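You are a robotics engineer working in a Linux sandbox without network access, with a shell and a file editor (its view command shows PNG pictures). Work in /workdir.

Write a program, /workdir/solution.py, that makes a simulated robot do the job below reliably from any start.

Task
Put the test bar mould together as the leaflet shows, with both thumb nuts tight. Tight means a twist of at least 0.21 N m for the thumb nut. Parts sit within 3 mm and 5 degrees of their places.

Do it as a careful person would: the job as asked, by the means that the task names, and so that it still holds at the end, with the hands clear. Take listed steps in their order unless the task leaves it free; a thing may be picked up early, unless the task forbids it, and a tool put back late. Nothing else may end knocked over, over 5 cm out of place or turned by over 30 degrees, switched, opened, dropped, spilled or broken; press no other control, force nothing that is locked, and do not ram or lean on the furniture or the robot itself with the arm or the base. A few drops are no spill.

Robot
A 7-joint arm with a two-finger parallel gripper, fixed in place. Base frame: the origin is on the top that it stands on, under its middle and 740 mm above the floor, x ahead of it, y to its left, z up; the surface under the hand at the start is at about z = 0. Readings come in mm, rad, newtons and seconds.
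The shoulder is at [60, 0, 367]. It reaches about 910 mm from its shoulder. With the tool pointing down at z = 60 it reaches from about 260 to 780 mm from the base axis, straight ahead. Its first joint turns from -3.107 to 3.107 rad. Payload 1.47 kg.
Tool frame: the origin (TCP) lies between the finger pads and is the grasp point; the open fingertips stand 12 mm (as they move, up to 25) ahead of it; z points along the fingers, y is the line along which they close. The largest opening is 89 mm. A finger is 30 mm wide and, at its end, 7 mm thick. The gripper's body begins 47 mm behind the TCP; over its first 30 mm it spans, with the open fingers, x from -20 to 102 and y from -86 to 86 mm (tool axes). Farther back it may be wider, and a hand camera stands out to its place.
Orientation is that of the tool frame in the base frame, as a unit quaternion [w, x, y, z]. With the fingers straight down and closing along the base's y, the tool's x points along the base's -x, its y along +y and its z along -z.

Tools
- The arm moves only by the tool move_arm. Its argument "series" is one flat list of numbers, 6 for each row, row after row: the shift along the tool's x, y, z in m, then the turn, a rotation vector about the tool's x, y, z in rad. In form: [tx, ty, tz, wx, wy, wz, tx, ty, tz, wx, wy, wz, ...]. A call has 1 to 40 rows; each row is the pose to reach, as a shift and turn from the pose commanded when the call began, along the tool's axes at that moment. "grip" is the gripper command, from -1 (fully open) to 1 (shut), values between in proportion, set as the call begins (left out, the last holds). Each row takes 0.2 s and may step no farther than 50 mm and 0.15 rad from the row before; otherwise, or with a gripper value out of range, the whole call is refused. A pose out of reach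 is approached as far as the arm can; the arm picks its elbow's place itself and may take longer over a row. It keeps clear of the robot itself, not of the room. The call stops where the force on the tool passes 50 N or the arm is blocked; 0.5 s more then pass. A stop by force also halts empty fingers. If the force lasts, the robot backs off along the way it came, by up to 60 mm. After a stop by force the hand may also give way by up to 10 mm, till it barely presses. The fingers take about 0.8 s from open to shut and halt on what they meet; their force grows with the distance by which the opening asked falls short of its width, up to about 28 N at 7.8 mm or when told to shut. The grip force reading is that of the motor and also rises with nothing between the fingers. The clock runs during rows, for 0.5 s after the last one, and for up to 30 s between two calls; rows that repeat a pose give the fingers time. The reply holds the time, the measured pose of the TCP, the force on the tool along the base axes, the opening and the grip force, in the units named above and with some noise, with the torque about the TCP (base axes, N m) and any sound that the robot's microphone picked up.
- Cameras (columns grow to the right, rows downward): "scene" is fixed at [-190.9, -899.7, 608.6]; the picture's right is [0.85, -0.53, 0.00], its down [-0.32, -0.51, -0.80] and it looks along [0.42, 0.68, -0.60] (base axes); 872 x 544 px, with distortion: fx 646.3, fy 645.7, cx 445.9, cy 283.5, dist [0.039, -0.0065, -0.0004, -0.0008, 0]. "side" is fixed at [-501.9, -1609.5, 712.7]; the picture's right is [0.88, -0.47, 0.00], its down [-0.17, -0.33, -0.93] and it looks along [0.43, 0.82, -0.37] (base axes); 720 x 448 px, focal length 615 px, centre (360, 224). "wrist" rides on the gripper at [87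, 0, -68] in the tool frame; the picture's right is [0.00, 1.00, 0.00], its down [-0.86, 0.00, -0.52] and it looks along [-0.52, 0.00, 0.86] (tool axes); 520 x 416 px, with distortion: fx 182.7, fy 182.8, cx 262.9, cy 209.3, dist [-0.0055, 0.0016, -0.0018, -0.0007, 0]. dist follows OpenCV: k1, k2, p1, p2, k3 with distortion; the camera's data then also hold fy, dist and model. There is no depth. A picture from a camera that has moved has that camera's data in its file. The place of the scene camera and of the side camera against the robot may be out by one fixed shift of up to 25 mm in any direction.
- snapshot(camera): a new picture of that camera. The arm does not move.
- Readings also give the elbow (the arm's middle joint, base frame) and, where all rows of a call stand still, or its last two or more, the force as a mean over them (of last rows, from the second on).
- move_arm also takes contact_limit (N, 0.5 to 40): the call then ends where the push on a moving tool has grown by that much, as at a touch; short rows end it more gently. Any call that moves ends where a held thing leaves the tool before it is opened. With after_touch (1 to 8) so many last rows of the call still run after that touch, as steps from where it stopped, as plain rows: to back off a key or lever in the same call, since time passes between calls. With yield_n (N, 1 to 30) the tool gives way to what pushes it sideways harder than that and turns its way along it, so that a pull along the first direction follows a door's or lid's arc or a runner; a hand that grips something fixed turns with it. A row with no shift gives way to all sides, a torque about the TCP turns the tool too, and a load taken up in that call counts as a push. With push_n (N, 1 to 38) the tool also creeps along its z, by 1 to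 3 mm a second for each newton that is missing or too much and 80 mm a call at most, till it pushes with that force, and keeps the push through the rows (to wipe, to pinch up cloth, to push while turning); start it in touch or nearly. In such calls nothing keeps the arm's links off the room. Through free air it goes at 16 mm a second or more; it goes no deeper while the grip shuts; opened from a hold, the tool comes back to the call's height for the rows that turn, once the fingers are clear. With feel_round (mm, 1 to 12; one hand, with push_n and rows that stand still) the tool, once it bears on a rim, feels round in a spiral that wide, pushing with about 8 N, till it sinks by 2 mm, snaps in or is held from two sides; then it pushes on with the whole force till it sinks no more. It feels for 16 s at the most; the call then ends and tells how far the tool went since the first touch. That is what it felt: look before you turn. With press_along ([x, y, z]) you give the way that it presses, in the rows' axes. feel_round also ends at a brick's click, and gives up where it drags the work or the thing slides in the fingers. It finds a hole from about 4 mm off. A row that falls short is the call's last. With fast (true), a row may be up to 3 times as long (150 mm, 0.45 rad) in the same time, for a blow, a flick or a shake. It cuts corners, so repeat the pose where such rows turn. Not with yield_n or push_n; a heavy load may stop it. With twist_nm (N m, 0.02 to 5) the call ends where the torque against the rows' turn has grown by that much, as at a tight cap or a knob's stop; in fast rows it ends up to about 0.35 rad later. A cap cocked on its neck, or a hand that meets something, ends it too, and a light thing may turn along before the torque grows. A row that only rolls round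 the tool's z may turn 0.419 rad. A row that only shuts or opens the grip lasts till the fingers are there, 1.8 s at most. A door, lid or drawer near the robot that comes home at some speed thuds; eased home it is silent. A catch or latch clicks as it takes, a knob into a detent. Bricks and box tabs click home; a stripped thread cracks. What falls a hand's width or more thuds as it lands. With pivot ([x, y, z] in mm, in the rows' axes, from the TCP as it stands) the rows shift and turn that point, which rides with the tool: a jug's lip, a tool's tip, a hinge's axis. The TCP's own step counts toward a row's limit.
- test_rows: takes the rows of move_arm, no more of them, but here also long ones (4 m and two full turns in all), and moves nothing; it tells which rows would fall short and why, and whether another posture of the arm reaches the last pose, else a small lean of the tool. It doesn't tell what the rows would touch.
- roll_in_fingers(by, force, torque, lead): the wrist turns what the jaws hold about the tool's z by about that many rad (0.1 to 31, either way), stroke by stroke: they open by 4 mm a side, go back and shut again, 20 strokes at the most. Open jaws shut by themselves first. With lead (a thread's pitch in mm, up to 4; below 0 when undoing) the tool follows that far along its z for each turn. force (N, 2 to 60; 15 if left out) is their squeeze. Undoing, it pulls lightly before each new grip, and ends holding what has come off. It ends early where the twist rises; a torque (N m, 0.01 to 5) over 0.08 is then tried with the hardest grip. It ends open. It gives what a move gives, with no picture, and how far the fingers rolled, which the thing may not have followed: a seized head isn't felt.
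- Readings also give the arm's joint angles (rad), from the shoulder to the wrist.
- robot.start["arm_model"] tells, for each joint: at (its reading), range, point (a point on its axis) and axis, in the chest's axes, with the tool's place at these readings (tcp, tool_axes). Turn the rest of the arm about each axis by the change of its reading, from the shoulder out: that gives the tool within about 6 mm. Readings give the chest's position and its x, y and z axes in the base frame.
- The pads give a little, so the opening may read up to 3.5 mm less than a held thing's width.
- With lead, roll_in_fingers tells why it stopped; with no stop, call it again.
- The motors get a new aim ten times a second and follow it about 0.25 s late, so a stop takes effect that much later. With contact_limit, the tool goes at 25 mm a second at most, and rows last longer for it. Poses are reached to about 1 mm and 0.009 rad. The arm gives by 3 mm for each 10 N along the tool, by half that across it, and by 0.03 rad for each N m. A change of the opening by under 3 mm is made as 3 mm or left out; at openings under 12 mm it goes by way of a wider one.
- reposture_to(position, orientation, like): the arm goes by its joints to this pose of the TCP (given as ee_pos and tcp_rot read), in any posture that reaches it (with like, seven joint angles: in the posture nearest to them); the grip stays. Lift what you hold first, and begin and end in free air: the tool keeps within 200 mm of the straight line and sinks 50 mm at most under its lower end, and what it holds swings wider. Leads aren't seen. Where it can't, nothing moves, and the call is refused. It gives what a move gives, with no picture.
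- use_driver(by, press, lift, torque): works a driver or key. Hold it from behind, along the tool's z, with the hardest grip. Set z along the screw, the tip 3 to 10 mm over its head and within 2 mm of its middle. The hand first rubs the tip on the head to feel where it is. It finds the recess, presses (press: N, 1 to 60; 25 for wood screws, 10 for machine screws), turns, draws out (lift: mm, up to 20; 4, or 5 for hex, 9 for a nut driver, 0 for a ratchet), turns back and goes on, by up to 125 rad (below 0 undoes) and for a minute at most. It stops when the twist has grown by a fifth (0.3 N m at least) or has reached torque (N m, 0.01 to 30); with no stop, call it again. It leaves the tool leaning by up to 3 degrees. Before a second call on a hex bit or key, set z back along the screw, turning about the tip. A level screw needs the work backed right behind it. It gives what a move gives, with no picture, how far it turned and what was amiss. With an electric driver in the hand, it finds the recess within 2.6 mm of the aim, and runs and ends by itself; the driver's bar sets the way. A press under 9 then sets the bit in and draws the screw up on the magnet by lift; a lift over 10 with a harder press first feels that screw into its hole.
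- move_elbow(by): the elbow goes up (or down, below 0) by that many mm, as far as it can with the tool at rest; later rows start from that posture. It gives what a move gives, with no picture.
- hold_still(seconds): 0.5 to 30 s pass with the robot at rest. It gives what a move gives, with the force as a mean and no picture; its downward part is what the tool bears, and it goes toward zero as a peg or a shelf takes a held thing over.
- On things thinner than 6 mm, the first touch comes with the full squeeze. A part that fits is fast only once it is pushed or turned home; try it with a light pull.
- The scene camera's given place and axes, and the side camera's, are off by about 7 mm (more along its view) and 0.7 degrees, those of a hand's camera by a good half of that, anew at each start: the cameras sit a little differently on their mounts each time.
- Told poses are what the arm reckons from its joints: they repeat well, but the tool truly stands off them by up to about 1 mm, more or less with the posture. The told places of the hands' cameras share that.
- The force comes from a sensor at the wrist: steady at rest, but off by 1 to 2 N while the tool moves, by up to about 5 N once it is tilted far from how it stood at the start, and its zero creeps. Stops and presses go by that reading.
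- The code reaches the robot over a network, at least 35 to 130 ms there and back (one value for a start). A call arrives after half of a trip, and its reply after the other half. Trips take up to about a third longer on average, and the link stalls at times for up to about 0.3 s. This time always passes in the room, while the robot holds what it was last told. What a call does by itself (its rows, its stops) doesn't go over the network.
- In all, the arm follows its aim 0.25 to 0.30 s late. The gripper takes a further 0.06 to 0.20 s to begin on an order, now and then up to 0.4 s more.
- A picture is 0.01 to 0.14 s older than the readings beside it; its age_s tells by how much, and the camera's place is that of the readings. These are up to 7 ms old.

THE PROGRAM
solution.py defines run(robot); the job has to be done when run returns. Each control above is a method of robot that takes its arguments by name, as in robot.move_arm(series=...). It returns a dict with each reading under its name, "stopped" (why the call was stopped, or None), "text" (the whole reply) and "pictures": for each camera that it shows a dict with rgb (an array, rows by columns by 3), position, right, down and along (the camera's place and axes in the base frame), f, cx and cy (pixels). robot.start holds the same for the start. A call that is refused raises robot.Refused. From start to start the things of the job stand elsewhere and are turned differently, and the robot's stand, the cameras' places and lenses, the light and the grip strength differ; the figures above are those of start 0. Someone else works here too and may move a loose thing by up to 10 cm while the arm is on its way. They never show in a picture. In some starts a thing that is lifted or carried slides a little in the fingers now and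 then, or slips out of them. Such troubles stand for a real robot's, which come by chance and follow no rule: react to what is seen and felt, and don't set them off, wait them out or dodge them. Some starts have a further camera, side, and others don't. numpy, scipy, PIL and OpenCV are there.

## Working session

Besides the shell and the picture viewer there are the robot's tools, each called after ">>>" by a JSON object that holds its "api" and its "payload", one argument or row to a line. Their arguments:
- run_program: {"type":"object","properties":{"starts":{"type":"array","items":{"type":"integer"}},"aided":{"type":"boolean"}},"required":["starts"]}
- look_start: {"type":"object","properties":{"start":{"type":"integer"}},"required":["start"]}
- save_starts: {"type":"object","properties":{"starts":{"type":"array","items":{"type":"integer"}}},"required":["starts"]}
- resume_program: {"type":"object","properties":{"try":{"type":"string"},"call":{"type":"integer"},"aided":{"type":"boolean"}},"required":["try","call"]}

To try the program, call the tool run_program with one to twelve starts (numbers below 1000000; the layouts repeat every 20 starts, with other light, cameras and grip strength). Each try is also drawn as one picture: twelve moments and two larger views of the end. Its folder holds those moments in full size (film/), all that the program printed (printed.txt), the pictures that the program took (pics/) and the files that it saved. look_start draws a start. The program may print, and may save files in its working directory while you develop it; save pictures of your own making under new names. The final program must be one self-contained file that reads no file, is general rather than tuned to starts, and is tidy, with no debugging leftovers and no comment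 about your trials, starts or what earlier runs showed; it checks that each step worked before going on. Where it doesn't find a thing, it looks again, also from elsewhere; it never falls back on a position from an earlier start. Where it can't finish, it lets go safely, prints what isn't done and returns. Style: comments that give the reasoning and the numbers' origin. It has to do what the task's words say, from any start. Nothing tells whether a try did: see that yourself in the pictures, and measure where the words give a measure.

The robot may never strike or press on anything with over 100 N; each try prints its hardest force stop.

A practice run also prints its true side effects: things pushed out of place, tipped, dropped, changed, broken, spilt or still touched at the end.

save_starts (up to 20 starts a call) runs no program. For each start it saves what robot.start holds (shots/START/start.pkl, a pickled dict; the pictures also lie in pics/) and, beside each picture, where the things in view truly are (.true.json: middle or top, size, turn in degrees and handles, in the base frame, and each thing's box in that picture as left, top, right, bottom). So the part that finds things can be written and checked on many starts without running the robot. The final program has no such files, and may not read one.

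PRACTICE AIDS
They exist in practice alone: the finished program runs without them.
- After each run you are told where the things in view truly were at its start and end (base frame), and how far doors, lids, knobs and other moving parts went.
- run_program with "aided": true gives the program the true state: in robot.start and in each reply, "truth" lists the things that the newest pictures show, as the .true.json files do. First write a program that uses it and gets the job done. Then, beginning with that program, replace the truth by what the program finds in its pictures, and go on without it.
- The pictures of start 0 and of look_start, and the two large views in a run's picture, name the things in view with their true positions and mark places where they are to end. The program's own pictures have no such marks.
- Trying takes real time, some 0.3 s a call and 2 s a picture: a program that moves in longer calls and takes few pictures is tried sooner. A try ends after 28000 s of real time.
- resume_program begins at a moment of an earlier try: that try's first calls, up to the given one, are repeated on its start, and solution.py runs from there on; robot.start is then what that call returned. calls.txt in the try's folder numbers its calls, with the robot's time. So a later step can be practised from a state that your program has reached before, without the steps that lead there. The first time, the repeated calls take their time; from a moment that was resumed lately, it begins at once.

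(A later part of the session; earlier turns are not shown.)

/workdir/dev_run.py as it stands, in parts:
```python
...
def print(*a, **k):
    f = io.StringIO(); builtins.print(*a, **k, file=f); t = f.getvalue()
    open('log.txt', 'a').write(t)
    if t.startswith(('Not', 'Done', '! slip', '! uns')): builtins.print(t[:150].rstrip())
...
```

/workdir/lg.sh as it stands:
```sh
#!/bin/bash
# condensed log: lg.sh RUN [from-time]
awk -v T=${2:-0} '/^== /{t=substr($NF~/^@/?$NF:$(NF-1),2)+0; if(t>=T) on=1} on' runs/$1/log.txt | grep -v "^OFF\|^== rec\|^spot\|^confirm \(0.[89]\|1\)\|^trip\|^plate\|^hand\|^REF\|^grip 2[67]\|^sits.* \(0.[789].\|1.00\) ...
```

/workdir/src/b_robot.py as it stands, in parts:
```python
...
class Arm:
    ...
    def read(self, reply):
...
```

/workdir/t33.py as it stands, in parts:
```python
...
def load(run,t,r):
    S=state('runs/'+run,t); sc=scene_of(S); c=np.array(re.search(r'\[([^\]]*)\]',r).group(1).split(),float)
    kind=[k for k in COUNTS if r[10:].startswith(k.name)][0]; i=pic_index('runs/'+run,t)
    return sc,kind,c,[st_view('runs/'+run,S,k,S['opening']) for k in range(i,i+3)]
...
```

>>> {"api": "run_program", "payload": {
  "starts": [49,52,55,56,58,59,40,43,45,48,51,53],
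  "aided": true
}}

```text
start 49: the program ran to its end; ended at 940 s after 664 calls; force stops 0; side effects: none; picture: runs/048_start49/film.png
truly, at the start (base frame, mm): slotted end bar middle [225.0, 16.0, 11.0], turned -78.0 degrees; clamp strap middle [201.0, 165.0, 5.0], turned -92.0 degrees; slotted end bar middle [267.0, 99.0, 11.0], turned -95.0 degrees; clamp strap middle [195.0, 273.0, 5.0], turned -72.0 degrees; divider strip middle [105.0, -347.0, 23.0], turned -101.0 degrees; divider strip middle [137.0, -353.0, 23.0], turned -101.0 degrees; divider strip middle [168.0, -359.0, 23.0], turned -101.0 degrees; divider strip middle [200.0, -365.0, 23.0], turned -101.0 degrees; divider strip middle [231.0, -371.0, 23.0], turned -101.0 degrees; stop block middle [238.0, -547.0, 19.0], turned -109.0 degrees; stop block middle [181.0, -476.0, 19.0], turned -77.0 degrees; stop block middle [352.0, -477.0, 19.0], turned -70.0 degrees; thumb nut middle [167.0, -603.0, 9.0], turned -61.0 degrees; thumb nut middle [298.0, -608.0, 9.0], turned -89.0 degrees; divider holder middle [168.0, -359.0, 10.0], turned -101.0 degrees
truly, at the end (base frame, mm): slotted end bar middle [241.0, -72.0, 29.0], turned 90.0 degrees; clamp strap middle [239.0, -72.0, 45.0], turned -90.0 degrees; slotted end bar middle [241.0, -228.0, 29.0], turned -90.0 degrees; clamp strap middle [241.0, -227.0, 45.0], turned 90.0 degrees; divider strip middle [188.0, -151.0, 29.0], turned -90.0 degrees; divider strip middle [214.0, -151.0, 29.0], turned -90.0 degrees; divider strip middle [241.0, -151.0, 29.0], turned -90.0 degrees; divider strip middle [267.0, -149.0, 29.0], turned -90.0 degrees; divider strip middle [293.0, -151.0, 29.0], turned -90.0 degrees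; stop block middle [253.0, -139.0, 37.0], turned -90.0 degrees; stop block middle [201.0, -191.0, 37.0], turned -90.0 degrees; stop block middle [227.0, -165.0, 37.0], turned -90.0 degrees; thumb nut middle [240.0, -73.0, 59.0], turned -22.0 degrees; thumb nut middle [240.0, -227.0, 59.0], turned -66.0 degrees; mould base plate middle [240.0, -150.0, 33.0], turned -90.0 degrees; leaflet middle [542.0, -96.0, 133.0], turned -71.0 degrees
Done.

start 52: the program ran to its end; ended at 924 s after 674 calls; force stops 0; side effects: none; picture: runs/048_start52/film.png
truly, at the start (base frame, mm): slotted end bar middle [307.0, -80.0, 11.0], turned -80.0 degrees; clamp strap middle [228.0, 64.0, 5.0], turned -91.0 degrees; slotted end bar middle [267.0, 12.0, 11.0], turned -89.0 degrees; clamp strap middle [228.0, 156.0, 5.0], turned -113.0 degrees; divider strip middle [281.0, -464.0, 23.0], turned -89.0 degrees; divider strip middle [313.0, -464.0, 23.0], turned -89.0 degrees; divider strip middle [345.0, -463.0, 23.0], turned -89.0 degrees; divider strip middle [377.0, -463.0, 23.0], turned -89.0 degrees; divider strip middle [409.0, -463.0, 23.0], turned -89.0 degrees; stop block middle [74.0, -561.0, 19.0], turned -87.0 degrees; stop block middle [219.0, -478.0, 19.0], turned -116.0 degrees; stop block middle [206.0, -620.0, 19.0], turned -107.0 degrees; thumb nut middle [91.0, -696.0, 9.0], turned -118.0 degrees; thumb nut middle [334.0, -681.0, 9.0], turned -104.0 degrees; mould base plate middle [240.0, -250.0, 33.0], turned -90.0 degrees; leaflet middle [579.0, -328.0, 133.0], turned -94.0 degrees
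truly, at the end (base frame, mm): slotted end bar middle [240.0, -327.0, 29.0], turned -90.0 degrees; clamp strap middle [240.0, -172.0, 45.0], turned -90.0 degrees; slotted end bar middle [240.0, -173.0, 29.0], turned 90.0 degrees; clamp strap middle [240.0, -327.0, 45.0], turned -90.0 degrees; divider strip middle [266.0, -250.0, 29.0], turned -90.0 degrees; divider strip middle [241.0, -251.0, 29.0], turned -90.0 degrees; divider strip middle [214.0, -251.0, 29.0], turned -90.0 degrees; divider strip middle [188.0, -251.0, 29.0], turned 90.0 degrees; divider strip middle [292.0, -251.0, 29.0], turned -90.0 degrees; stop block middle [227.0, -265.0, 37.0], turned -180.0 degrees; stop block middle [253.0, -240.0, 37.0], turned -180.0 degrees; stop block middle [201.0, -291.0, 37.0], turned 90.0 degrees; thumb nut middle [240.0, -327.0, 59.0], turned -147.0 degrees; thumb nut middle [239.0, -173.0, 59.0], turned 117.0 degrees; mould base plate middle [240.0, -250.0, 33.0], turned -90.0 degrees; divider holder middle [345.0, -463.0, 10.0], turned -89.0 degrees
Done.

start 55: the program ran to its end; ended at 1037 s after 722 calls; force stops 0; side effects: none; picture: runs/048_start55/film.png
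truly, at the start (base frame, mm): slotted end bar middle [289.0, 28.0, 11.0], turned -86.0 degrees; clamp strap middle [211.0, 178.0, 5.0], turned -94.0 degrees; slotted end bar middle [264.0, 99.0, 11.0], turned -78.0 degrees; clamp strap middle [177.0, 266.0, 5.0], turned -105.0 degrees; divider strip middle [301.0, -404.0, 23.0], turned -58.0 degrees; divider strip middle [328.0, -387.0, 23.0], turned -58.0 degrees; divider strip middle [355.0, -370.0, 23.0], turned -58.0 degrees; divider strip middle [382.0, -352.0, 23.0], turned -58.0 degrees; divider strip middle [409.0, -335.0, 23.0], turned -58.0 degrees; stop block middle [158.0, -504.0, 19.0], turned -115.0 degrees; stop block middle [231.0, -529.0, 19.0], turned -95.0 degrees; stop block middle [202.0, -470.0, 19.0], turned -110.0 degrees; thumb nut middle [189.0, -566.0, 9.0], turned -103.0 degrees; thumb nut middle [297.0, -606.0, 9.0], turned -53.0 degrees; mould base plate middle [240.0, -150.0, 33.0], turned -90.0 degrees; divider holder middle [355.0, -370.0, 10.0], turned -58.0 degrees
truly, at the end (base frame, mm): slotted end bar middle [240.0, -73.0, 29.0], turned 90.0 degrees; clamp strap middle [239.0, -74.0, 45.0], turned -90.0 degrees; slotted end bar middle [240.0, -228.0, 29.0], turned -90.0 degrees; clamp strap middle [241.0, -228.0, 45.0], turned 90.0 degrees; divider strip middle [266.0, -149.0, 29.0], turned -90.0 degrees; divider strip middle [188.0, -151.0, 29.0], turned -90.0 degrees; divider strip middle [214.0, -151.0, 29.0], turned -90.0 degrees; divider strip middle [239.0, -151.0, 29.0], turned -90.0 degrees; divider strip middle [292.0, -151.0, 29.0], turned -90.0 degrees; stop block middle [253.0, -141.0, 37.0], turned -90.0 degrees; stop block middle [201.0, -191.0, 37.0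], turned -90.0 degrees; stop block middle [227.0, -166.0, 37.0], turned -90.0 degrees; thumb nut middle [240.0, -73.0, 59.0], turned -59.0 degrees; thumb nut middle [240.0, -227.0, 59.0], turned 54.0 degrees; mould base plate middle [240.0, -150.0, 33.0], turned -90.0 degrees; divider holder middle [355.0, -370.0, 10.0], turned -58.0 degrees
! slip? move_arm 782.3 [ 296. -606.   31.] [ 296. -606.  115.] 0.0 []
Done.

start 56: the program ran to its end; ended at 1334 s after 892 calls; force stops 0; side effects: none; picture: runs/048_start56/film.png
truly, at the start (base frame, mm): slotted end bar middle [186.0, 210.0, 11.0], turned -100.0 degrees; clamp strap middle [244.0, 368.0, 5.0], turned -84.0 degrees; slotted end bar middle [173.0, 302.0, 11.0], turned -87.0 degrees; clamp strap middle [125.0, 461.0, 5.0], turned -80.0 degrees; divider strip middle [208.0, -174.0, 23.0], turned -80.0 degrees; divider strip middle [239.0, -168.0, 23.0], turned -80.0 degrees; divider strip middle [271.0, -163.0, 23.0], turned -80.0 degrees; divider strip middle [302.0, -157.0, 23.0], turned -80.0 degrees; divider strip middle [334.0, -151.0, 23.0], turned -80.0 degrees; stop block middle [75.0, -310.0, 19.0], turned -69.0 degrees; stop block middle [302.0, -260.0, 19.0], turned -110.0 degrees; stop block middle [196.0, -326.0, 19.0], turned -114.0 degrees; thumb nut middle [139.0, -250.0, 9.0], turned -84.0 degrees; thumb nut middle [143.0, -376.0, 9.0], turned -71.0 degrees; leaflet middle [571.0, -70.0, 133.0], turned -98.0 degrees; divider holder middle [271.0, -163.0, 10.0], turned -80.0 degrees
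truly, at the end (base frame, mm): slotted end bar middle [240.0, -27.0, 29.0], turned -89.0 degrees; clamp strap middle [238.0, 128.0, 45.0], turned -89.0 degrees; slotted end bar middle [238.0, 128.0, 29.0], turned 91.0 degrees; clamp strap middle [239.0, -26.0, 45.0], turned -89.0 degrees; divider strip middle [291.0, 52.0, 29.0], turned 90.0 degrees; divider strip middle [265.0, 51.0, 29.0], turned 90.0 degrees; divider strip middle [213.0, 51.0, 29.0], turned 91.0 degrees; divider strip middle [239.0, 51.0, 29.0], turned 91.0 degrees; divider strip middle [187.0, 51.0, 29.0], turned 91.0 degrees; stop block middle [200.0, 10.0, 37.0], turned 1.0 degrees; stop block middle [226.0, 35.0, 37.0], turned -89.0 degrees; stop block middle [251.0, 61.0, 37.0], turned 91.0 degrees; thumb nut middle [240.0, -27.0, 59.0], turned 125.0 degrees; thumb nut middle [238.0, 127.0, 59.0], turned 27.0 degrees; mould base plate middle [239.0, 50.0, 33.0], turned -89.0 degrees; divider holder middle [271.0, -162.0, 10.0], turned -80.0 degrees
! slip? reposture_to 492.5 [ 302. -200.  141.] [ 319. -151.  142.] 0.0 []
! slip? reposture_to 639.0 [404. 247. 139.] [392. 204. 146.] 0.0 []
! slip? move_arm 789.2 [127. 461.  31.] [126. 462.  92.] 0.0 []
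! slip? move_arm 1058.7 [ 140. -252.   35.] [ 140. -253.  119.] 0.0 []
! slip? move_arm 1125.5 [ 285. -270.   37.] [ 285. -270.  105.] 0.0 []
Done.

start 58: the program ran to its end; ended at 997 s after 670 calls; force stops 0; side effects: none; picture: runs/048_start58/film.png
truly, at the start (base frame, mm): slotted end bar middle [235.0, -92.0, 11.0], turned -96.0 degrees; clamp strap middle [264.0, 77.0, 5.0], turned -95.0 degrees; slotted end bar middle [285.0, 9.0, 11.0], turned -94.0 degrees; clamp strap middle [234.0, 144.0, 5.0], turned -86.0 degrees; divider strip middle [136.0, -499.0, 23.0], turned -79.0 degrees; divider strip middle [168.0, -493.0, 23.0], turned -79.0 degrees; divider strip middle [199.0, -486.0, 23.0], turned -79.0 degrees; divider strip middle [230.0, -480.0, 23.0], turned -79.0 degrees; divider strip middle [262.0, -473.0, 23.0], turned -79.0 degrees; stop block middle [153.0, -601.0, 19.0], turned -89.0 degrees; stop block middle [236.0, -637.0, 19.0], turned -117.0 degrees; stop block middle [193.0, -630.0, 19.0], turned -112.0 degrees; thumb nut middle [179.0, -687.0, 9.0], turned -80.0 degrees; thumb nut middle [377.0, -561.0, 9.0], turned -86.0 degrees; divider holder middle [199.0, -486.0, 10.0], turned -79.0 degrees
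truly, at the end (base frame, mm): slotted end bar middle [240.0, -327.0, 29.0], turned -90.0 degrees; clamp strap middle [241.0, -174.0, 45.0], turned -90.0 degrees; slotted end bar middle [240.0, -172.0, 29.0], turned 90.0 degrees; clamp strap middle [240.0, -328.0, 45.0], turned -90.0 degrees; divider strip middle [266.0, -251.0, 29.0], turned -90.0 degrees; divider strip middle [292.0, -251.0, 29.0], turned -90.0 degrees; divider strip middle [239.0, -249.0, 29.0], turned -90.0 degrees; divider strip middle [214.0, -251.0, 29.0], turned -90.0 degrees; divider strip middle [188.0, -251.0, 29.0], turned -90.0 degrees; stop block middle [201.0, -290.0, 37.0], turned 90.0 degrees; stop block middle [252.0, -240.0, 37.0], turned 0.0 degrees; stop block middle [226.0, -266.0, 37.0], turned 90.0 degrees; thumb nut middle [240.0, -327.0, 59.0], turned -126.0 degrees; thumb nut middle [240.0, -173.0, 59.0], turned -126.0 degrees; mould base plate middle [240.0, -250.0, 33.0], turned -90.0 degrees; divider holder middle [198.0, -486.0, 10.0], turned -79.0 degrees
Done.

start 59: the program ran to its end; ended at 1090 s after 734 calls; force stops 0; side effects: none; picture: runs/048_start59/film.png
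truly, at the start (base frame, mm): slotted end bar middle [636.0, -307.0, 11.0], turned 147.0 degrees; clamp strap middle [785.0, -387.0, 5.0], turned 134.0 degrees; slotted end bar middle [777.0, -284.0, 11.0], turned 120.0 degrees; clamp strap middle [654.0, -540.0, 5.0], turned 104.0 degrees; divider strip middle [395.0, 57.0, 23.0], turned 155.0 degrees; divider strip middle [382.0, 28.0, 23.0], turned 155.0 degrees; divider strip middle [369.0, -1.0, 23.0], turned 155.0 degrees; divider strip middle [355.0, -30.0, 23.0], turned 155.0 degrees; divider strip middle [342.0, -59.0, 23.0], turned 155.0 degrees; stop block middle [429.0, 129.0, 19.0], turned 160.0 degrees; stop block middle [205.0, 46.0, 19.0], turned 147.0 degrees; stop block middle [288.0, -107.0, 19.0], turned 117.0 degrees; thumb nut middle [229.0, 163.0, 9.0], turned 136.0 degrees; thumb nut middle [293.0, 174.0, 9.0], turned 108.0 degrees; divider holder middle [369.0, -1.0, 10.0], turned 155.0 degrees; mould base plate middle [502.0, -205.0, 33.0], turned 135.0 degrees
truly, at the end (base frame, mm): slotted end bar middle [447.0, -150.0, 29.0], turned 135.0 degrees; clamp strap middle [557.0, -259.0, 45.0], turned 135.0 degrees; slotted end bar middle [557.0, -260.0, 29.0], turned -45.0 degrees; clamp strap middle [448.0, -151.0, 45.0], turned 135.0 degrees; divider strip middle [539.0, -168.0, 29.0], turned -45.0 degrees; divider strip middle [521.0, -186.0, 29.0], turned 135.0 degrees; divider strip middle [503.0, -205.0, 29.0], turned -45.0 degrees; divider strip middle [484.0, -223.0, 29.0], turned -45.0 degrees; divider strip middle [466.0, -242.0, 29.0], turned 135.0 degrees; stop block middle [500.0, -222.0, 37.0], turned 135.0 degrees; stop block middle [502.0, -149.0, 37.0], turned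 136.0 degrees; stop block middle [501.0, -186.0, 37.0], turned 45.0 degrees; thumb nut middle [557.0, -260.0, 59.0], turned 91.0 degrees; thumb nut middle [448.0, -151.0, 59.0], turned 20.0 degrees; mould base plate middle [502.0, -205.0, 33.0], turned 135.0 degrees; leaflet middle [329.0, -379.0, 133.0], turned 131.0 degrees
Done.

start 40: the program ran to its end; ended at 936 s after 654 calls; force stops 0; side effects: none; picture: runs/048_start40/film.png
truly, at the start (base frame, mm): slotted end bar middle [190.0, -66.0, 11.0], turned -88.0 degrees; clamp strap middle [366.0, 59.0, 5.0], turned -90.0 degrees; slotted end bar middle [243.0, -5.0, 11.0], turned -89.0 degrees; clamp strap middle [321.0, 148.0, 5.0], turned -98.0 degrees; divider strip middle [261.0, -468.0, 23.0], turned -82.0 degrees; divider strip middle [293.0, -463.0, 23.0], turned -82.0 degrees; divider strip middle [325.0, -459.0, 23.0], turned -82.0 degrees; divider strip middle [356.0, -454.0, 23.0], turned -82.0 degrees; divider strip middle [388.0, -450.0, 23.0], turned -82.0 degrees; stop block middle [199.0, -500.0, 19.0], turned -119.0 degrees; stop block middle [140.0, -530.0, 19.0], turned -117.0 degrees; stop block middle [241.0, -569.0, 19.0], turned -57.0 degrees; thumb nut middle [195.0, -652.0, 9.0], turned -110.0 degrees; thumb nut middle [356.0, -587.0, 9.0], turned -82.0 degrees; divider holder middle [325.0, -459.0, 10.0], turned -82.0 degrees
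truly, at the end (base frame, mm): slotted end bar middle [240.0, -173.0, 29.0], turned 90.0 degrees; clamp strap middle [240.0, -327.0, 45.0], turned -90.0 degrees; slotted end bar middle [240.0, -328.0, 29.0], turned -90.0 degrees; clamp strap middle [240.0, -173.0, 45.0], turned -90.0 degrees; divider strip middle [214.0, -251.0, 29.0], turned -90.0 degrees; divider strip middle [240.0, -251.0, 29.0], turned -90.0 degrees; divider strip middle [266.0, -250.0, 29.0], turned -90.0 degrees; divider strip middle [292.0, -251.0, 29.0], turned -90.0 degrees; divider strip middle [188.0, -251.0, 29.0], turned 90.0 degrees; stop block middle [252.0, -240.0, 37.0], turned 90.0 degrees; stop block middle [200.0, -290.0, 37.0], turned -90.0 degrees; stop block middle [227.0, -265.0, 37.0], turned 180.0 degrees; thumb nut middle [240.0, -173.0, 59.0], turned 66.0 degrees; thumb nut middle [240.0, -327.0, 59.0], turned 110.0 degrees; mould base plate middle [240.0, -250.0, 33.0], turned -90.0 degrees; divider holder middle [324.0, -459.0, 10.0], turned -82.0 degrees
Done.

start 43: the program ran to its end; ended at 1062 s after 733 calls; force stops 0; side effects: none; picture: runs/048_start43/film.png
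truly, at the start (base frame, mm): slotted end bar middle [205.0, -95.0, 11.0], turned -96.0 degrees; clamp strap middle [249.0, 45.0, 5.0], turned -97.0 degrees; slotted end bar middle [262.0, -30.0, 11.0], turned -86.0 degrees; clamp strap middle [200.0, 140.0, 5.0], turned -59.0 degrees; divider strip middle [229.0, -492.0, 23.0], turned -92.0 degrees; divider strip middle [261.0, -493.0, 23.0], turned -92.0 degrees; divider strip middle [293.0, -494.0, 23.0], turned -92.0 degrees; divider strip middle [325.0, -495.0, 23.0], turned -92.0 degrees; divider strip middle [357.0, -496.0, 23.0], turned -92.0 degrees; stop block middle [104.0, -627.0, 19.0], turned -83.0 degrees; stop block middle [184.0, -642.0, 19.0], turned -68.0 degrees; stop block middle [407.0, -574.0, 19.0], turned -53.0 degrees; thumb nut middle [317.0, -651.0, 9.0], turned -65.0 degrees; thumb nut middle [159.0, -550.0, 9.0], turned -100.0 degrees; mould base plate middle [240.0, -250.0, 33.0], turned -90.0 degrees; leaflet middle [586.0, -114.0, 133.0], turned -94.0 degrees
truly, at the end (base frame, mm): slotted end bar middle [240.0, -327.0, 29.0], turned -90.0 degrees; clamp strap middle [240.0, -327.0, 45.0], turned -89.0 degrees; slotted end bar middle [239.0, -172.0, 29.0], turned 90.0 degrees; clamp strap middle [238.0, -173.0, 45.0], turned -89.0 degrees; divider strip middle [187.0, -250.0, 29.0], turned 90.0 degrees; divider strip middle [240.0, -249.0, 29.0], turned -90.0 degrees; divider strip middle [213.0, -250.0, 29.0], turned 90.0 degrees; divider strip middle [292.0, -250.0, 29.0], turned -90.0 degrees; divider strip middle [266.0, -249.0, 29.0], turned -90.0 degrees; stop block middle [227.0, -265.0, 37.0], turned 0.0 degrees; stop block middle [201.0, -290.0, 37.0], turned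 -90.0 degrees; stop block middle [253.0, -239.0, 37.0], turned 0.0 degrees; thumb nut middle [240.0, -327.0, 59.0], turned 6.0 degrees; thumb nut middle [239.0, -173.0, 59.0], turned -105.0 degrees; mould base plate middle [239.0, -250.0, 33.0], turned -90.0 degrees; divider holder middle [292.0, -494.0, 10.0], turned -92.0 degrees
! slip? reposture_to 414.0 [ 184. -642.  138.] [ 206. -603.  148.] 0.0 ['heard: thud']
Done.

start 45: the program ran to its end; ended at 1022 s after 677 calls; force stops 0; side effects: none; picture: runs/048_start45/film.png
truly, at the start (base frame, mm): slotted end bar middle [692.0, -320.0, 11.0], turned -180.0 degrees; clamp strap middle [758.0, -130.0, 5.0], turned 150.0 degrees; slotted end bar middle [775.0, -309.0, 11.0], turned -173.0 degrees; clamp strap middle [870.0, -105.0, 5.0], turned 162.0 degrees; divider strip middle [322.0, -263.0, 23.0], turned -164.0 degrees; divider strip middle [331.0, -294.0, 23.0], turned -164.0 degrees; divider strip middle [340.0, -325.0, 23.0], turned -164.0 degrees; divider strip middle [348.0, -355.0, 23.0], turned -164.0 degrees; divider strip middle [357.0, -386.0, 23.0], turned -164.0 degrees; stop block middle [185.0, -157.0, 19.0], turned -176.0 degrees; stop block middle [281.0, -157.0, 19.0], turned -169.0 degrees; stop block middle [192.0, -231.0, 19.0], turned 173.0 degrees; thumb nut middle [93.0, -315.0, 9.0], turned -156.0 degrees; thumb nut middle [118.0, -237.0, 9.0], turned 158.0 degrees; divider holder middle [340.0, -325.0, 10.0], turned -164.0 degrees; mould base plate middle [550.0, -240.0, 33.0], turned 180.0 degrees
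truly, at the end (base frame, mm): slotted end bar middle [473.0, -240.0, 29.0], turned -180.0 degrees; clamp strap middle [474.0, -240.0, 45.0], turned -180.0 degrees; slotted end bar middle [628.0, -240.0, 29.0], turned 0.0 degrees; clamp strap middle [628.0, -241.0, 45.0], turned 0.0 degrees; divider strip middle [551.0, -292.0, 29.0], turned 0.0 degrees; divider strip middle [551.0, -266.0, 29.0], turned 0.0 degrees; divider strip middle [551.0, -214.0, 29.0], turned 0.0 degrees; divider strip middle [551.0, -240.0, 29.0], turned 0.0 degrees; divider strip middle [551.0, -188.0, 29.0], turned -180.0 degrees; stop block middle [535.0, -228.0, 37.0], turned 0.0 degrees; stop block middle [561.0, -253.0, 37.0], turned -91.0 degrees; stop block middle [511.0, -201.0, 37.0], turned -90.0 degrees; thumb nut middle [473.0, -240.0, 59.0], turned 1.0 degrees; thumb nut middle [627.0, -240.0, 59.0], turned -170.0 degrees; mould base plate middle [550.0, -240.0, 33.0], turned -180.0 degrees; divider holder middle [340.0, -325.0, 10.0], turned -164.0 degrees
Done.

start 48: the program ran to its end; ended at 844 s after 633 calls; force stops 0; side effects: none; picture: runs/048_start48/film.png
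truly, at the start (base frame, mm): slotted end bar middle [334.0, 126.0, 11.0], turned -36.0 degrees; clamp strap middle [221.0, 173.0, 5.0], turned -32.0 degrees; slotted end bar middle [196.0, 0.0, 11.0], turned -48.0 degrees; clamp strap middle [173.0, 331.0, 5.0], turned -17.0 degrees; divider strip middle [518.0, -184.0, 23.0], turned -65.0 degrees; divider strip middle [547.0, -170.0, 23.0], turned -65.0 degrees; divider strip middle [575.0, -156.0, 23.0], turned -65.0 degrees; divider strip middle [604.0, -143.0, 23.0], turned -65.0 degrees; divider strip middle [633.0, -129.0, 23.0], turned -65.0 degrees; stop block middle [422.0, -300.0, 19.0], turned -30.0 degrees; stop block middle [619.0, -352.0, 19.0], turned -17.0 degrees; stop block middle [681.0, -85.0, 19.0], turned -41.0 degrees; thumb nut middle [526.0, -348.0, 9.0], turned -67.0 degrees; thumb nut middle [733.0, -307.0, 9.0], turned -81.0 degrees; leaflet middle [693.0, 132.0, 133.0], turned -40.0 degrees
truly, at the end (base frame, mm): slotted end bar middle [327.0, 13.0, 29.0], turned 135.0 degrees; clamp strap middle [437.0, -96.0, 45.0], turned -45.0 degrees; slotted end bar middle [437.0, -97.0, 29.0], turned -45.0 degrees; clamp strap middle [328.0, 12.0, 45.0], turned 135.0 degrees; divider strip middle [345.0, -79.0, 29.0], turned -45.0 degrees; divider strip middle [420.0, -6.0, 29.0], turned -45.0 degrees; divider strip middle [401.0, -24.0, 29.0], turned -45.0 degrees; divider strip middle [381.0, -42.0, 29.0], turned -45.0 degrees; divider strip middle [363.0, -60.0, 29.0], turned -45.0 degrees; stop block middle [383.0, -98.0, 37.0], turned 45.0 degrees; stop block middle [384.0, -26.0, 37.0], turned 135.0 degrees; stop block middle [383.0, -62.0, 37.0], turned -135.0 degrees; thumb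 nut middle [327.0, 12.0, 59.0], turned -91.0 degrees; thumb nut middle [436.0, -97.0, 59.0], turned -97.0 degrees; mould base plate middle [382.0, -42.0, 33.0], turned -45.0 degrees; divider holder middle [575.0, -156.0, 10.0], turned -65.0 degrees
Done.

start 51: the program ran to its end; ended at 1107 s after 728 calls; force stops 0; side effects: none; picture: runs/048_start51/film.png
truly, at the start (base frame, mm): slotted end bar middle [612.0, -341.0, 11.0], turned 135.0 degrees; clamp strap middle [804.0, -366.0, 5.0], turned 129.0 degrees; slotted end bar middle [757.0, -298.0, 11.0], turned 121.0 degrees; clamp strap middle [704.0, -504.0, 5.0], turned 108.0 degrees; divider strip middle [411.0, 13.0, 23.0], turned 120.0 degrees; divider strip middle [384.0, -3.0, 23.0], turned 120.0 degrees; divider strip middle [356.0, -19.0, 23.0], turned 120.0 degrees; divider strip middle [328.0, -35.0, 23.0], turned 120.0 degrees; divider strip middle [301.0, -51.0, 23.0], turned 120.0 degrees; stop block middle [379.0, 149.0, 19.0], turned 107.0 degrees; stop block middle [243.0, 81.0, 19.0], turned 99.0 degrees; stop block middle [207.0, -25.0, 19.0], turned -174.0 degrees; thumb nut middle [291.0, 204.0, 9.0], turned 152.0 degrees; thumb nut middle [164.0, 52.0, 9.0], turned 140.0 degrees; leaflet middle [313.0, -508.0, 133.0], turned 140.0 degrees; mould base plate middle [502.0, -205.0, 33.0], turned 135.0 degrees
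truly, at the end (base frame, mm): slotted end bar middle [447.0, -151.0, 29.0], turned 135.0 degrees; clamp strap middle [557.0, -260.0, 45.0], turned -45.0 degrees; slotted end bar middle [557.0, -260.0, 29.0], turned -45.0 degrees; clamp strap middle [448.0, -152.0, 45.0], turned 135.0 degrees; divider strip middle [484.0, -224.0, 29.0], turned -45.0 degrees; divider strip middle [503.0, -206.0, 29.0], turned -45.0 degrees; divider strip middle [466.0, -242.0, 29.0], turned 135.0 degrees; divider strip middle [521.0, -187.0, 29.0], turned -45.0 degrees; divider strip middle [538.0, -167.0, 29.0], turned 135.0 degrees; stop block middle [500.0, -222.0, 37.0], turned 135.0 degrees; stop block middle [501.0, -186.0, 37.0], turned -45.0 degrees; stop block middle [502.0, -150.0, 37.0], turned 135.0 degrees; thumb nut middle [448.0, -151.0, 59.0], turned 40.0 degrees; thumb nut middle [557.0, -260.0, 59.0], turned 89.0 degrees; mould base plate middle [502.0, -205.0, 33.0], turned 135.0 degrees; divider holder middle [356.0, -19.0, 10.0], turned 120.0 degrees
Done.

start 53: the program ran to its end; ended at 926 s after 687 calls; force stops 0; side effects: none; picture: runs/048_start53/film.png
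truly, at the start (base frame, mm): slotted end bar middle [193.0, -182.0, 11.0], turned -100.0 degrees; clamp strap middle [197.0, -16.0, 5.0], turned -90.0 degrees; slotted end bar middle [197.0, -93.0, 11.0], turned -87.0 degrees; clamp strap middle [307.0, 50.0, 5.0], turned -82.0 degrees; divider strip middle [170.0, -560.0, 23.0], turned -88.0 degrees; divider strip middle [202.0, -559.0, 23.0], turned -88.0 degrees; divider strip middle [233.0, -558.0, 23.0], turned -88.0 degrees; divider strip middle [265.0, -557.0, 23.0], turned -88.0 degrees; divider strip middle [297.0, -556.0, 23.0], turned -88.0 degrees; stop block middle [66.0, -715.0, 19.0], turned -88.0 degrees; stop block middle [247.0, -696.0, 19.0], turned -87.0 degrees; stop block middle [405.0, -709.0, 19.0], turned -61.0 degrees; thumb nut middle [124.0, -712.0, 9.0], turned -86.0 degrees; thumb nut middle [166.0, -772.0, 9.0], turned -103.0 degrees; leaflet middle [468.0, -354.0, 133.0], turned -82.0 degrees; mould base plate middle [240.0, -350.0, 33.0], turned -90.0 degrees
truly, at the end (base frame, mm): slotted end bar middle [240.0, -428.0, 29.0], turned -90.0 degrees; clamp strap middle [241.0, -273.0, 45.0], turned -90.0 degrees; slotted end bar middle [240.0, -272.0, 29.0], turned 90.0 degrees; clamp strap middle [241.0, -427.0, 45.0], turned -90.0 degrees; divider strip middle [266.0, -349.0, 29.0], turned -90.0 degrees; divider strip middle [240.0, -349.0, 29.0], turned -90.0 degrees; divider strip middle [188.0, -351.0, 29.0], turned -90.0 degrees; divider strip middle [214.0, -351.0, 29.0], turned -90.0 degrees; divider strip middle [292.0, -351.0, 29.0], turned -90.0 degrees; stop block middle [201.0, -390.0, 37.0], turned -90.0 degrees; stop block middle [227.0, -365.0, 37.0], turned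 0.0 degrees; stop block middle [253.0, -340.0, 37.0], turned 90.0 degrees; thumb nut middle [240.0, -427.0, 59.0], turned -87.0 degrees; thumb nut middle [240.0, -273.0, 59.0], turned 118.0 degrees; mould base plate middle [240.0, -350.0, 33.0], turned -90.0 degrees; leaflet middle [468.0, -354.0, 133.0], turned -82.0 degrees
Done.
```

```bash
cd /workdir; grep -h "Trying again\|SHORT\|SHUN\|unseated\|unsound\|mould again" runs/048*/log.txt | cut -c1-70 | sed 's/\[.*//' | sort | uniq -c | sort -rn; python3 - <<'E'
import glob,re,numpy as np,collections
D=collections.defaultdict(list); Fe=collections.defaultdict(list)
for f in glob.glob('runs/048*/log.txt'):
    t=open(f).read()
    for m in re.finditer(r'AIM (\w+) (\d+) \[([^\]]*)\] \| ([^\n]*)',t):
        if m.group(2)=='2':
            e=[float(x) for x in m.group(3).split()]; D[m.group(1)].append(e); Fe[m.group(1)].append('feel' in m.group(4) or 'caught' in m.group(4))
            if m.group(1)=='nut': print(f[9:16],e,m.group(4)[:22],m.group(4)[m.group(4).rindex('['):][:20])
for k,v in D.items(): print(k,len(v),np.mean(v,0).round(2),np.std(v,0).round(2),'feel',sum(Fe[k]))
E
grep -h "^roll\|roll " runs/048*/log.txt | awk '{print $NF}' | awk '$1>0.2' | sort -n | tr '\n' ' '
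```

```text
      9 Trying again: the arm fell short of a pose
      9 SHORT 
      7 Trying again: the part has left the fingers
      6 Trying again: a part is no longer where it was
start53 [0.14, -0.16, -0.89] down 0.7 in short 0.7  [0.00 -0.66 0.67|0.0
start53 [0.05, -0.22, -0.09] down 0.1 in short 0.1  [0.25 0.03 0.06|0.00
start51 [0.06, -0.41, 0.5] down -0.4 in short -0. [-0.14 0.52 -0.44|0.
start51 [0.55, 0.19, -0.91] down 0.3 in short 0.3  [-0.19 0.18 0.25|-0.
start59 [1.07, 0.09, -1.23] down 0.2 in short 0.2  [-0.85 0.13 0.19|0.0
start59 [0.64, 0.49, -0.43] down 7.6 feel 0.0 : it [-0.90 -0.45 0.01|-0
start40 [0.51, -0.06, -1.01] down 0.4 in short 0.4  [-0.04 -0.31 0.41|0.
start40 [0.3, -0.34, -1.29] down 1.0 in short 1.0  [-0.31 0.36 1.03|-0.
start56 [0.38, 0.8, -0.26] down 0.4 in short 0.4  [-1.04 -0.63 0.39|0.
start56 [-0.5, 1.56, -0.89] down 0.3 in short 0.3  [0.87 -0.94 0.29|-0.
start43 [0.55, 0.5, -0.55] down 7.4 feel -0.9 : i [-0.54 -0.71 -0.93|0
start43 [0.31, 0.25, -0.12] down 7.1 feel -0.6 : i [-0.61 -0.40 -0.64|0
start55 [-0.45, -0.29, -0.08] down 0.2 in short 0.2  [0.08 0.52 0.19|0.00
start55 [0.67, 0.06, -0.59] down 0.5 in short 0.5  [-0.83 0.34 0.52|0.0
start52 [0.28, -0.25, -0.0] down -0.6 in short -0. [-0.46 -0.16 -0.59|-
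start52 [0.04, -0.18, 0.21] down -0.5 in short -0. [-0.04 0.28 -0.51|0.
start49 [1.0, -0.69, 0.14] down 0.2 in short 0.2  [-1.21 0.27 0.18|0.0
start49 [0.3, 0.68, -0.42] down -0.0 in short -0. [0.03 -0.16 -0.00|0.
start48 [0.4, -0.06, -1.16] down 0.9 in short 0.9  [0.01 -0.06 0.93|0.0
start48 [1.38, 0.08, -0.66] down 7.0 feel -1.3 : i [-0.41 -0.48 -1.27|0
start45 [1.23, -0.39, -0.51] down 7.4 feel -2.0 : i [-0.15 0.30 -1.97|-0
start45 [-0.29, 0.7, -1.92] down 1.3 in short 1.3  [0.15 -0.68 1.35|-0.
start58 [0.96, -0.65, 0.6] down 6.4 feel -2.1 : i [-1.15 1.70 -2.09|0.
start58 [1.32, 0.86, -0.12] down 7.0 feel -1.0 Non [-0.61 -0.21 -0.98|0
start58 [-1.4, 0.14, -1.77] down 2.3 in short 2.3  [1.22 -0.98 2.27|-0.
bar 24 [-0.84  0.12 -1.42] [0.78 0.67 0.58] feel 5
divider 60 [ 0.44  0.04 -0.16] [0.73 0.47 0.86] feel 0
block 36 [ 0.25  0.1  -0.22] [0.76 0.35 0.64] feel 1
strap 25 [ 0.02 -0.18 -0.11] [0.67 0.46 0.44] feel 2
nut 25 [ 0.38  0.11 -0.54] [0.62 0.52 0.63] feel 7
0.23 0.25 0.25 0.26 0.26 0.26 0.27 0.29 0.29 0.30 0.30 0.31 0.31 0.31 0.31 0.32 0.33 0.34 0.34 0.34 0.34 0.35 0.36 0.36 0.36 0.37 0.39 0.40 0.41 0.43 0.44 
```

```bash
cd /workdir && for f in runs/048*/log.txt; do grep -B2 -A3 "^SHORT\|SHORT " $f | grep -v "^==\|^Trying\|^trip\|^--" | sed "s/^/${f:14:2} /; s/AIM[^|]*|//" | cut -c1-210; done | head -50; W=170 ./lg.sh 048_start58 700 | grep -v "^roll\|^grip" | sed 's/AIM[^|]*|//' | head -30
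```

```text
51 drag (704.7,-503.0,-0.0|17.9) [-28.51 3.44 38.22|2.370 -1.257 0.865] [-120.  120.]
51 confirm 1.00 67 [-0.57 0.28 0.00|-0.000 0.000 0.001] 2
51 SHORT [-0.7   0.95  0.05  1.99  0.04 -0.5  -0.07] 9]
51 joints allow a turn about the tool's z of: [5.236, -5.236]
51 chest position: [-0.0, 0.0, 366.9]
51 chest axes: [[1.0, 0.0, 0.0001], [0.0, 1.0, -0.0001],
51 drag (805.0,-365.4,-0.0|39.4) [-27.90 3.78 38.22|2.225 -1.433 0.812] [-120.  120.]
51 confirm 1.00 76 [-0.48 1.08 0.00|-0.000 -0.000 0.001] 1
51 SHORT [-0.38  0.99  0.01  1.88  0.14 -0.45 -0.07] 9]
51 joints allow a turn about the tool's z of: [5.236, -5.411]
51 chest position: [-0.0, 0.0, 366.9]
51 chest axes: [[1.0, 0.0, 0.0001], [0.0, 1.0, -0.0001],
51 SHORT [-0.36  0.78 -0.01  2.    0.15 -0.33 -0.08] ]
51 joints allow a turn about the tool's z of: [5.411, -5.585]
51 chest position: [-0.0, 0.0, 366.9]
51 chest axes: [[1.0, 0.0, 0.0], [0.0, 1.0, 0.0], [0.0, 0
53  hand [-0.32 -0.24 0.02|-0.000 0.001 -0.001] 1.00 109 plate [1.07 0.06 1.09|0.001 0.000 -0.005] 0.52 166
53  down 23.0 feel -1.5 None in short -1.5 [-0.1 -2.3  6.4] [0.28 1.41 -1.52|-0.011 0.008 0.013] False
53 SHORT [-1.03  0.4  -0.09  2.22 -0.21  0.59 -0.93] 0]
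53 joints allow a turn about the tool's z of: [4.887, -2.618]
53 chest position: [-0.1, -0.0, 367.0]
53 chest axes: [[1.0, 0.0, 0.0], [0.0, 1.0, 0.0], [0.0,
58  hand [0.11 -0.29 -0.11|-0.000 -0.001 -0.000] 1.00 28 plate [0.16 0.09 0.26|-0.002 0.004 -0.002] 0.84 248
58  down 7.0 feel -1.0 None in short -1.0 [0.2 0.5 9.7] [-0.61 -0.21 -0.98|0.006 -0.022 -0.016] False
58 SHORT [-0.92  0.14 -0.14  2.62  0.02  0.38  1.03] ]
58 joints allow a turn about the tool's z of: [2.094, -4.887]
58 chest position: [-0.1, 0.2, 367.0]
58 chest axes: [[1.0, 0.0, 0.0], [0.0, 1.0, 0.0], [0.0, 0
59 drag (653.5,-539.2,0.0|14.4) [-23.78 -3.65 38.18|2.559 -1.378 0.519] [-65. 157.]
59 confirm 1.00 72 [-0.54 0.20 0.00|-0.000 0.000 -0.005] 1
59 SHORT [-0.59  0.89 -0.06  1.81  0.04  0.04  0.08] 0]
59 joints allow a turn about the tool's z of: [3.84, -4.014]
59 chest position: [0.2, -0.1, 367.0]
59 chest axes: [[1.0, 0.0, 0.0001], [0.0, 1.0, -0.0001], 
59 SHORT [-0.58  0.71 -0.08  1.88  0.04  0.16  0.08] 0]
59 joints allow a turn about the tool's z of: [3.665, -4.014]
59 chest position: [0.2, -0.1, 367.0]
59 chest axes: [[1.0, 0.0, 0.0], [0.0, 1.0, 0.0], [0.0, 
59 drag (783.8,-386.0,-0.0|44.4) [-1.25 3.96 38.22|2.116 -1.549 0.772] [-120.  120.]
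59 confirm 1.00 84 [-0.92 0.31 0.00|-0.000 0.000 -0.002] 1
59 SHORT [-0.32  1.   -0.08  1.88  0.09 -0.44  0.06] ]
59 joints allow a turn about the tool's z of: [5.236, -5.411]
59 chest position: [0.2, -0.1, 367.0]
59 chest axes: [[1.0, 0.0, 0.0001], [0.0, 1.0, -0.0001], 
59 SHORT [-0.3   0.78 -0.09  1.99  0.09 -0.33  0.05] ]
59 joints allow a turn about the tool's z of: [5.411, -5.585]
59 chest position: [0.2, -0.1, 367.0]
59 chest axes: [[1.0, 0.0, 0.0], [0.0, 1.0, 0.0], [0.0, 0
== thumb nut @804.2 
plan 2.2 thumb nut (178.5,-687.1,-0.0|-100.0) [0 0 -30.82|0 0 0] (77.0,0.0,56.0|-30.0) 0
 hand [0.11 -0.29 -0.11|-0 -0.001 -0] 1.00 28 plate [0.16 0.09 0.26|-0.002 0.004 -0.002] 0.84 248
 down 7.0 feel -1.0 None in short -1.0 [0.2 0.5 9.7] [-0.61 -0.21 -0.98|0.006 -0.022 -0.016] False
SHORT [-0.92  0.14 -0.14  2.62  0.02  0.38  1.03] ]
joints allow a turn about the tool's z of: [2.094, -4.887]
chest position: [-0.1, 0.2, 367.0]
chest axes: [[1.0, 0.0, 0.0], [0.0, 1.0, 0.0], [0.0, 0
TA: the arm fell short of a pose
== setback @858.0 
plan 2.1 thumb nut (239.6,-327.2,56.0|-120.0) [0 0 -30.82|0 0 0] (77.0,0.0,56.0|-30.0) 0
 hand [-0.69 -0.06 -4.59|-0 0.009 0] 0.96 31 plate [0.09 0.05 0.42|-0.003 0.002 -0.003] 0.84 263
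 down 2.3 in short 2.3 [0.1 1.  0.8] [1.22 -0.98 2.27|-0.002 -0.004 -0.001] True
== tighten @881.5 
stroke -1.8 (239.6,-327.2,77.8|-60.0) (239.6,-327.2,77.8|139.6)
Done.
```

```bash
cd /workdir && grep -B8 -A12 "^SHORT" runs/048_start53/log.txt | grep -v "^chest\|^joints" | sed 's/AIM[^|]*|//' | cut -c1-170; T=$(grep -A6 "^SHORT" runs/048_start53/log.txt | grep -o "setback @[0-9.]*" | cut -d@ -f2); awk -v T=$T '$2>T-22 && $2<T+6' runs/048_start53/calls.txt;  awk '$2>835 && $2<862' runs/048_start58/calls.txt; grep -h "feel [-0-9.]* None" runs/0[34]*/log.txt | wc -l;  grep -h "feel " runs/0[34]*/log.txt | sed 's/.*feel [-0-9.]* //' | cut -c1-30 | sed 's/None.*/None/' | sort | uniq -c
```

```text
plan 2.3 clamp strap (307.3,49.7,-0.0|8.2) [1.41 0.00 -28.08|0.000 -0.150 0.000] (77.0,0.0,40.0|90.0) 0
confirm 1.00 124 [-0.65 -0.16 0.00|-0.000 0.000 0.001] 2
confirm 1.00 132 [0.24 -0.19 0.77|-0.000 0.002 0.001] 2
grip 34.1 [ 0.1 -0.2  1.9] [-0.56 -0.58 0.05|0.002 0.001 0.001]
trip 80 4 3 0.0
hand [-0.27 -0.26 0.07|-0.000 0.000 -0.000] 1.00 109 plate [1.16 -0.37 0.98|-0.003 -0.001 -0.004] 0.85 279
 hand [-0.32 -0.24 0.02|-0.000 0.001 -0.001] 1.00 109 plate [1.07 0.06 1.09|0.001 0.000 -0.005] 0.52 166
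 down 23.0 feel -1.5 None in short -1.5 [-0.1 -2.3  6.4] [0.28 1.41 -1.52|-0.011 0.008 0.013] False
SHORT [-1.03  0.4  -0.09  2.22 -0.21  0.59 -0.93] 0]
Trying again: the arm fell short of a pose
== setback @515.3 
plan 4.1 clamp strap (239.7,-427.5,40.0|-0.0) [0.00 0.00 -26.12|0.000 0.000 0.000] (77.0,0.0,40.0|90.0) 0
confirm 0.98 109 [-0.86 0.22 0.00|0.000 0.000 0.006] 1
confirm 0.97 116 [0.54 0.02 0.72|0.000 0.001 -0.000] 1
grip 34.1 [-0.2 -0.1  0.7] [-0.48 -0.02 0.18|0.000 -0.001 -0.002]
hand [0.05 -0.28 0.03|0.000 -0.001 -0.002] 0.98 106 plate [-0.31 0.71 1.22|0.000 0.002 -0.001] 0.94 218
 hand [0.06 -0.26 -0.00|0.000 -0.001 -0.002] 1.00 106 plate [-0.23 0.82 1.01|-0.000 -0.000 -0.002] 0.69 131
 down -0.5 in short -0.5 [-0.1 -0.8  0.8] [0.76 0.12 -0.52|0.001 0.002 -0.002] False
384 493.5 s move_arm
385 512.3 s move_arm
386 513.9 s move_arm
387 515.3 s move_arm
388 516.1 s move_arm
389 520.0 s test_rows
390 520.0 s test_rows
566 835.1 s move_arm
567 835.2 s snapshot
568 836.2 s move_arm
569 837.8 s move_arm
570 855.2 s move_arm
571 856.7 s move_arm
572 858.0 s move_arm
573 858.8 s move_arm
6
     37 : it sank and bears again, or 
      6 None
```

```bash
cd /workdir && W=150 ./lg.sh 048_start59 600 | grep -v "^chest\|^joints\|AIM\|^grip\|^roll" | head -34; python3 - <<'E'
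import pickle,numpy as np
for r,t in (('048_start58','858.0'),):
    s=pickle.load(open(f'/workdir/runs/{r}/state_{t}.pkl','rb')); print(s['aim'][:3,3], s['opening'])
E
```

```text
== clamp strap @615.5 
drag (783.8,-386.0,-0.0|44.4) [-1.25 3.96 38.22|2.116 -1.549 0.772] [-120.  120.]
SHORT [-0.32  1.   -0.08  1.88  0.09 -0.44  0.06] ]
TA: the arm fell short of a pose
== setback @646.4 
SHORT [-0.3   0.78 -0.09  1.99  0.09 -0.33  0.05] ]
TA: the arm fell short of a pose
== setback @648.2 
drag (783.0,-386.5,-0.0|44.2) [-1.26 3.96 38.22|2.117 -1.548 0.773] [-120.  120.]
confirm 0 83 [0 0 -0.00|-0 0 0] 1
lost clamp strap (783.0,-386.5,-0.0|44.2) 0 83
TA: a part is no longer where it was
== setback @662.6 
recognise clamp strap [ 783. -386.] 3 [('34', 'p strap', '1.00', '[667.54 -267.52 -0.85|0 0 -2.350]')]
  true [([669, -270, 5], 135, 0)] found [ 668. -268.    5.]
plan 2.1 clamp strap (667.5,-267.5,0.0|45.3) [0 0 -26.12|0 0 0] (-77.0,0.0,40.0|-90.0) 0
== inspect @734.7 
== thumb nut @750.0 
plan 2.2 thumb nut (291.3,175.7,-0.0|40.0) [1.84 0 -32.78|0 -0.150 0] (77.0,0.0,56.0|-150.0) 0
== tighten @789.1 
stroke -1.8 (446.7,-149.8,77.8|75.1) (446.7,-149.8,77.8|-85.3)
== thumb nut @923.0 
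plan 2.3 thumb nut (226.7,164.7,-0.0|0.0) [1.84 0 -32.78|0 -0.150 0] (-77.0,0.0,56.0|-150.0) 0
== tighten @963.2 
stroke -1.8 (555.8,-258.5,77.8|75.1) (555.8,-258.5,77.8|-85.3)
Done.
[ 238.6 -321.8  113.7] 40.5
```

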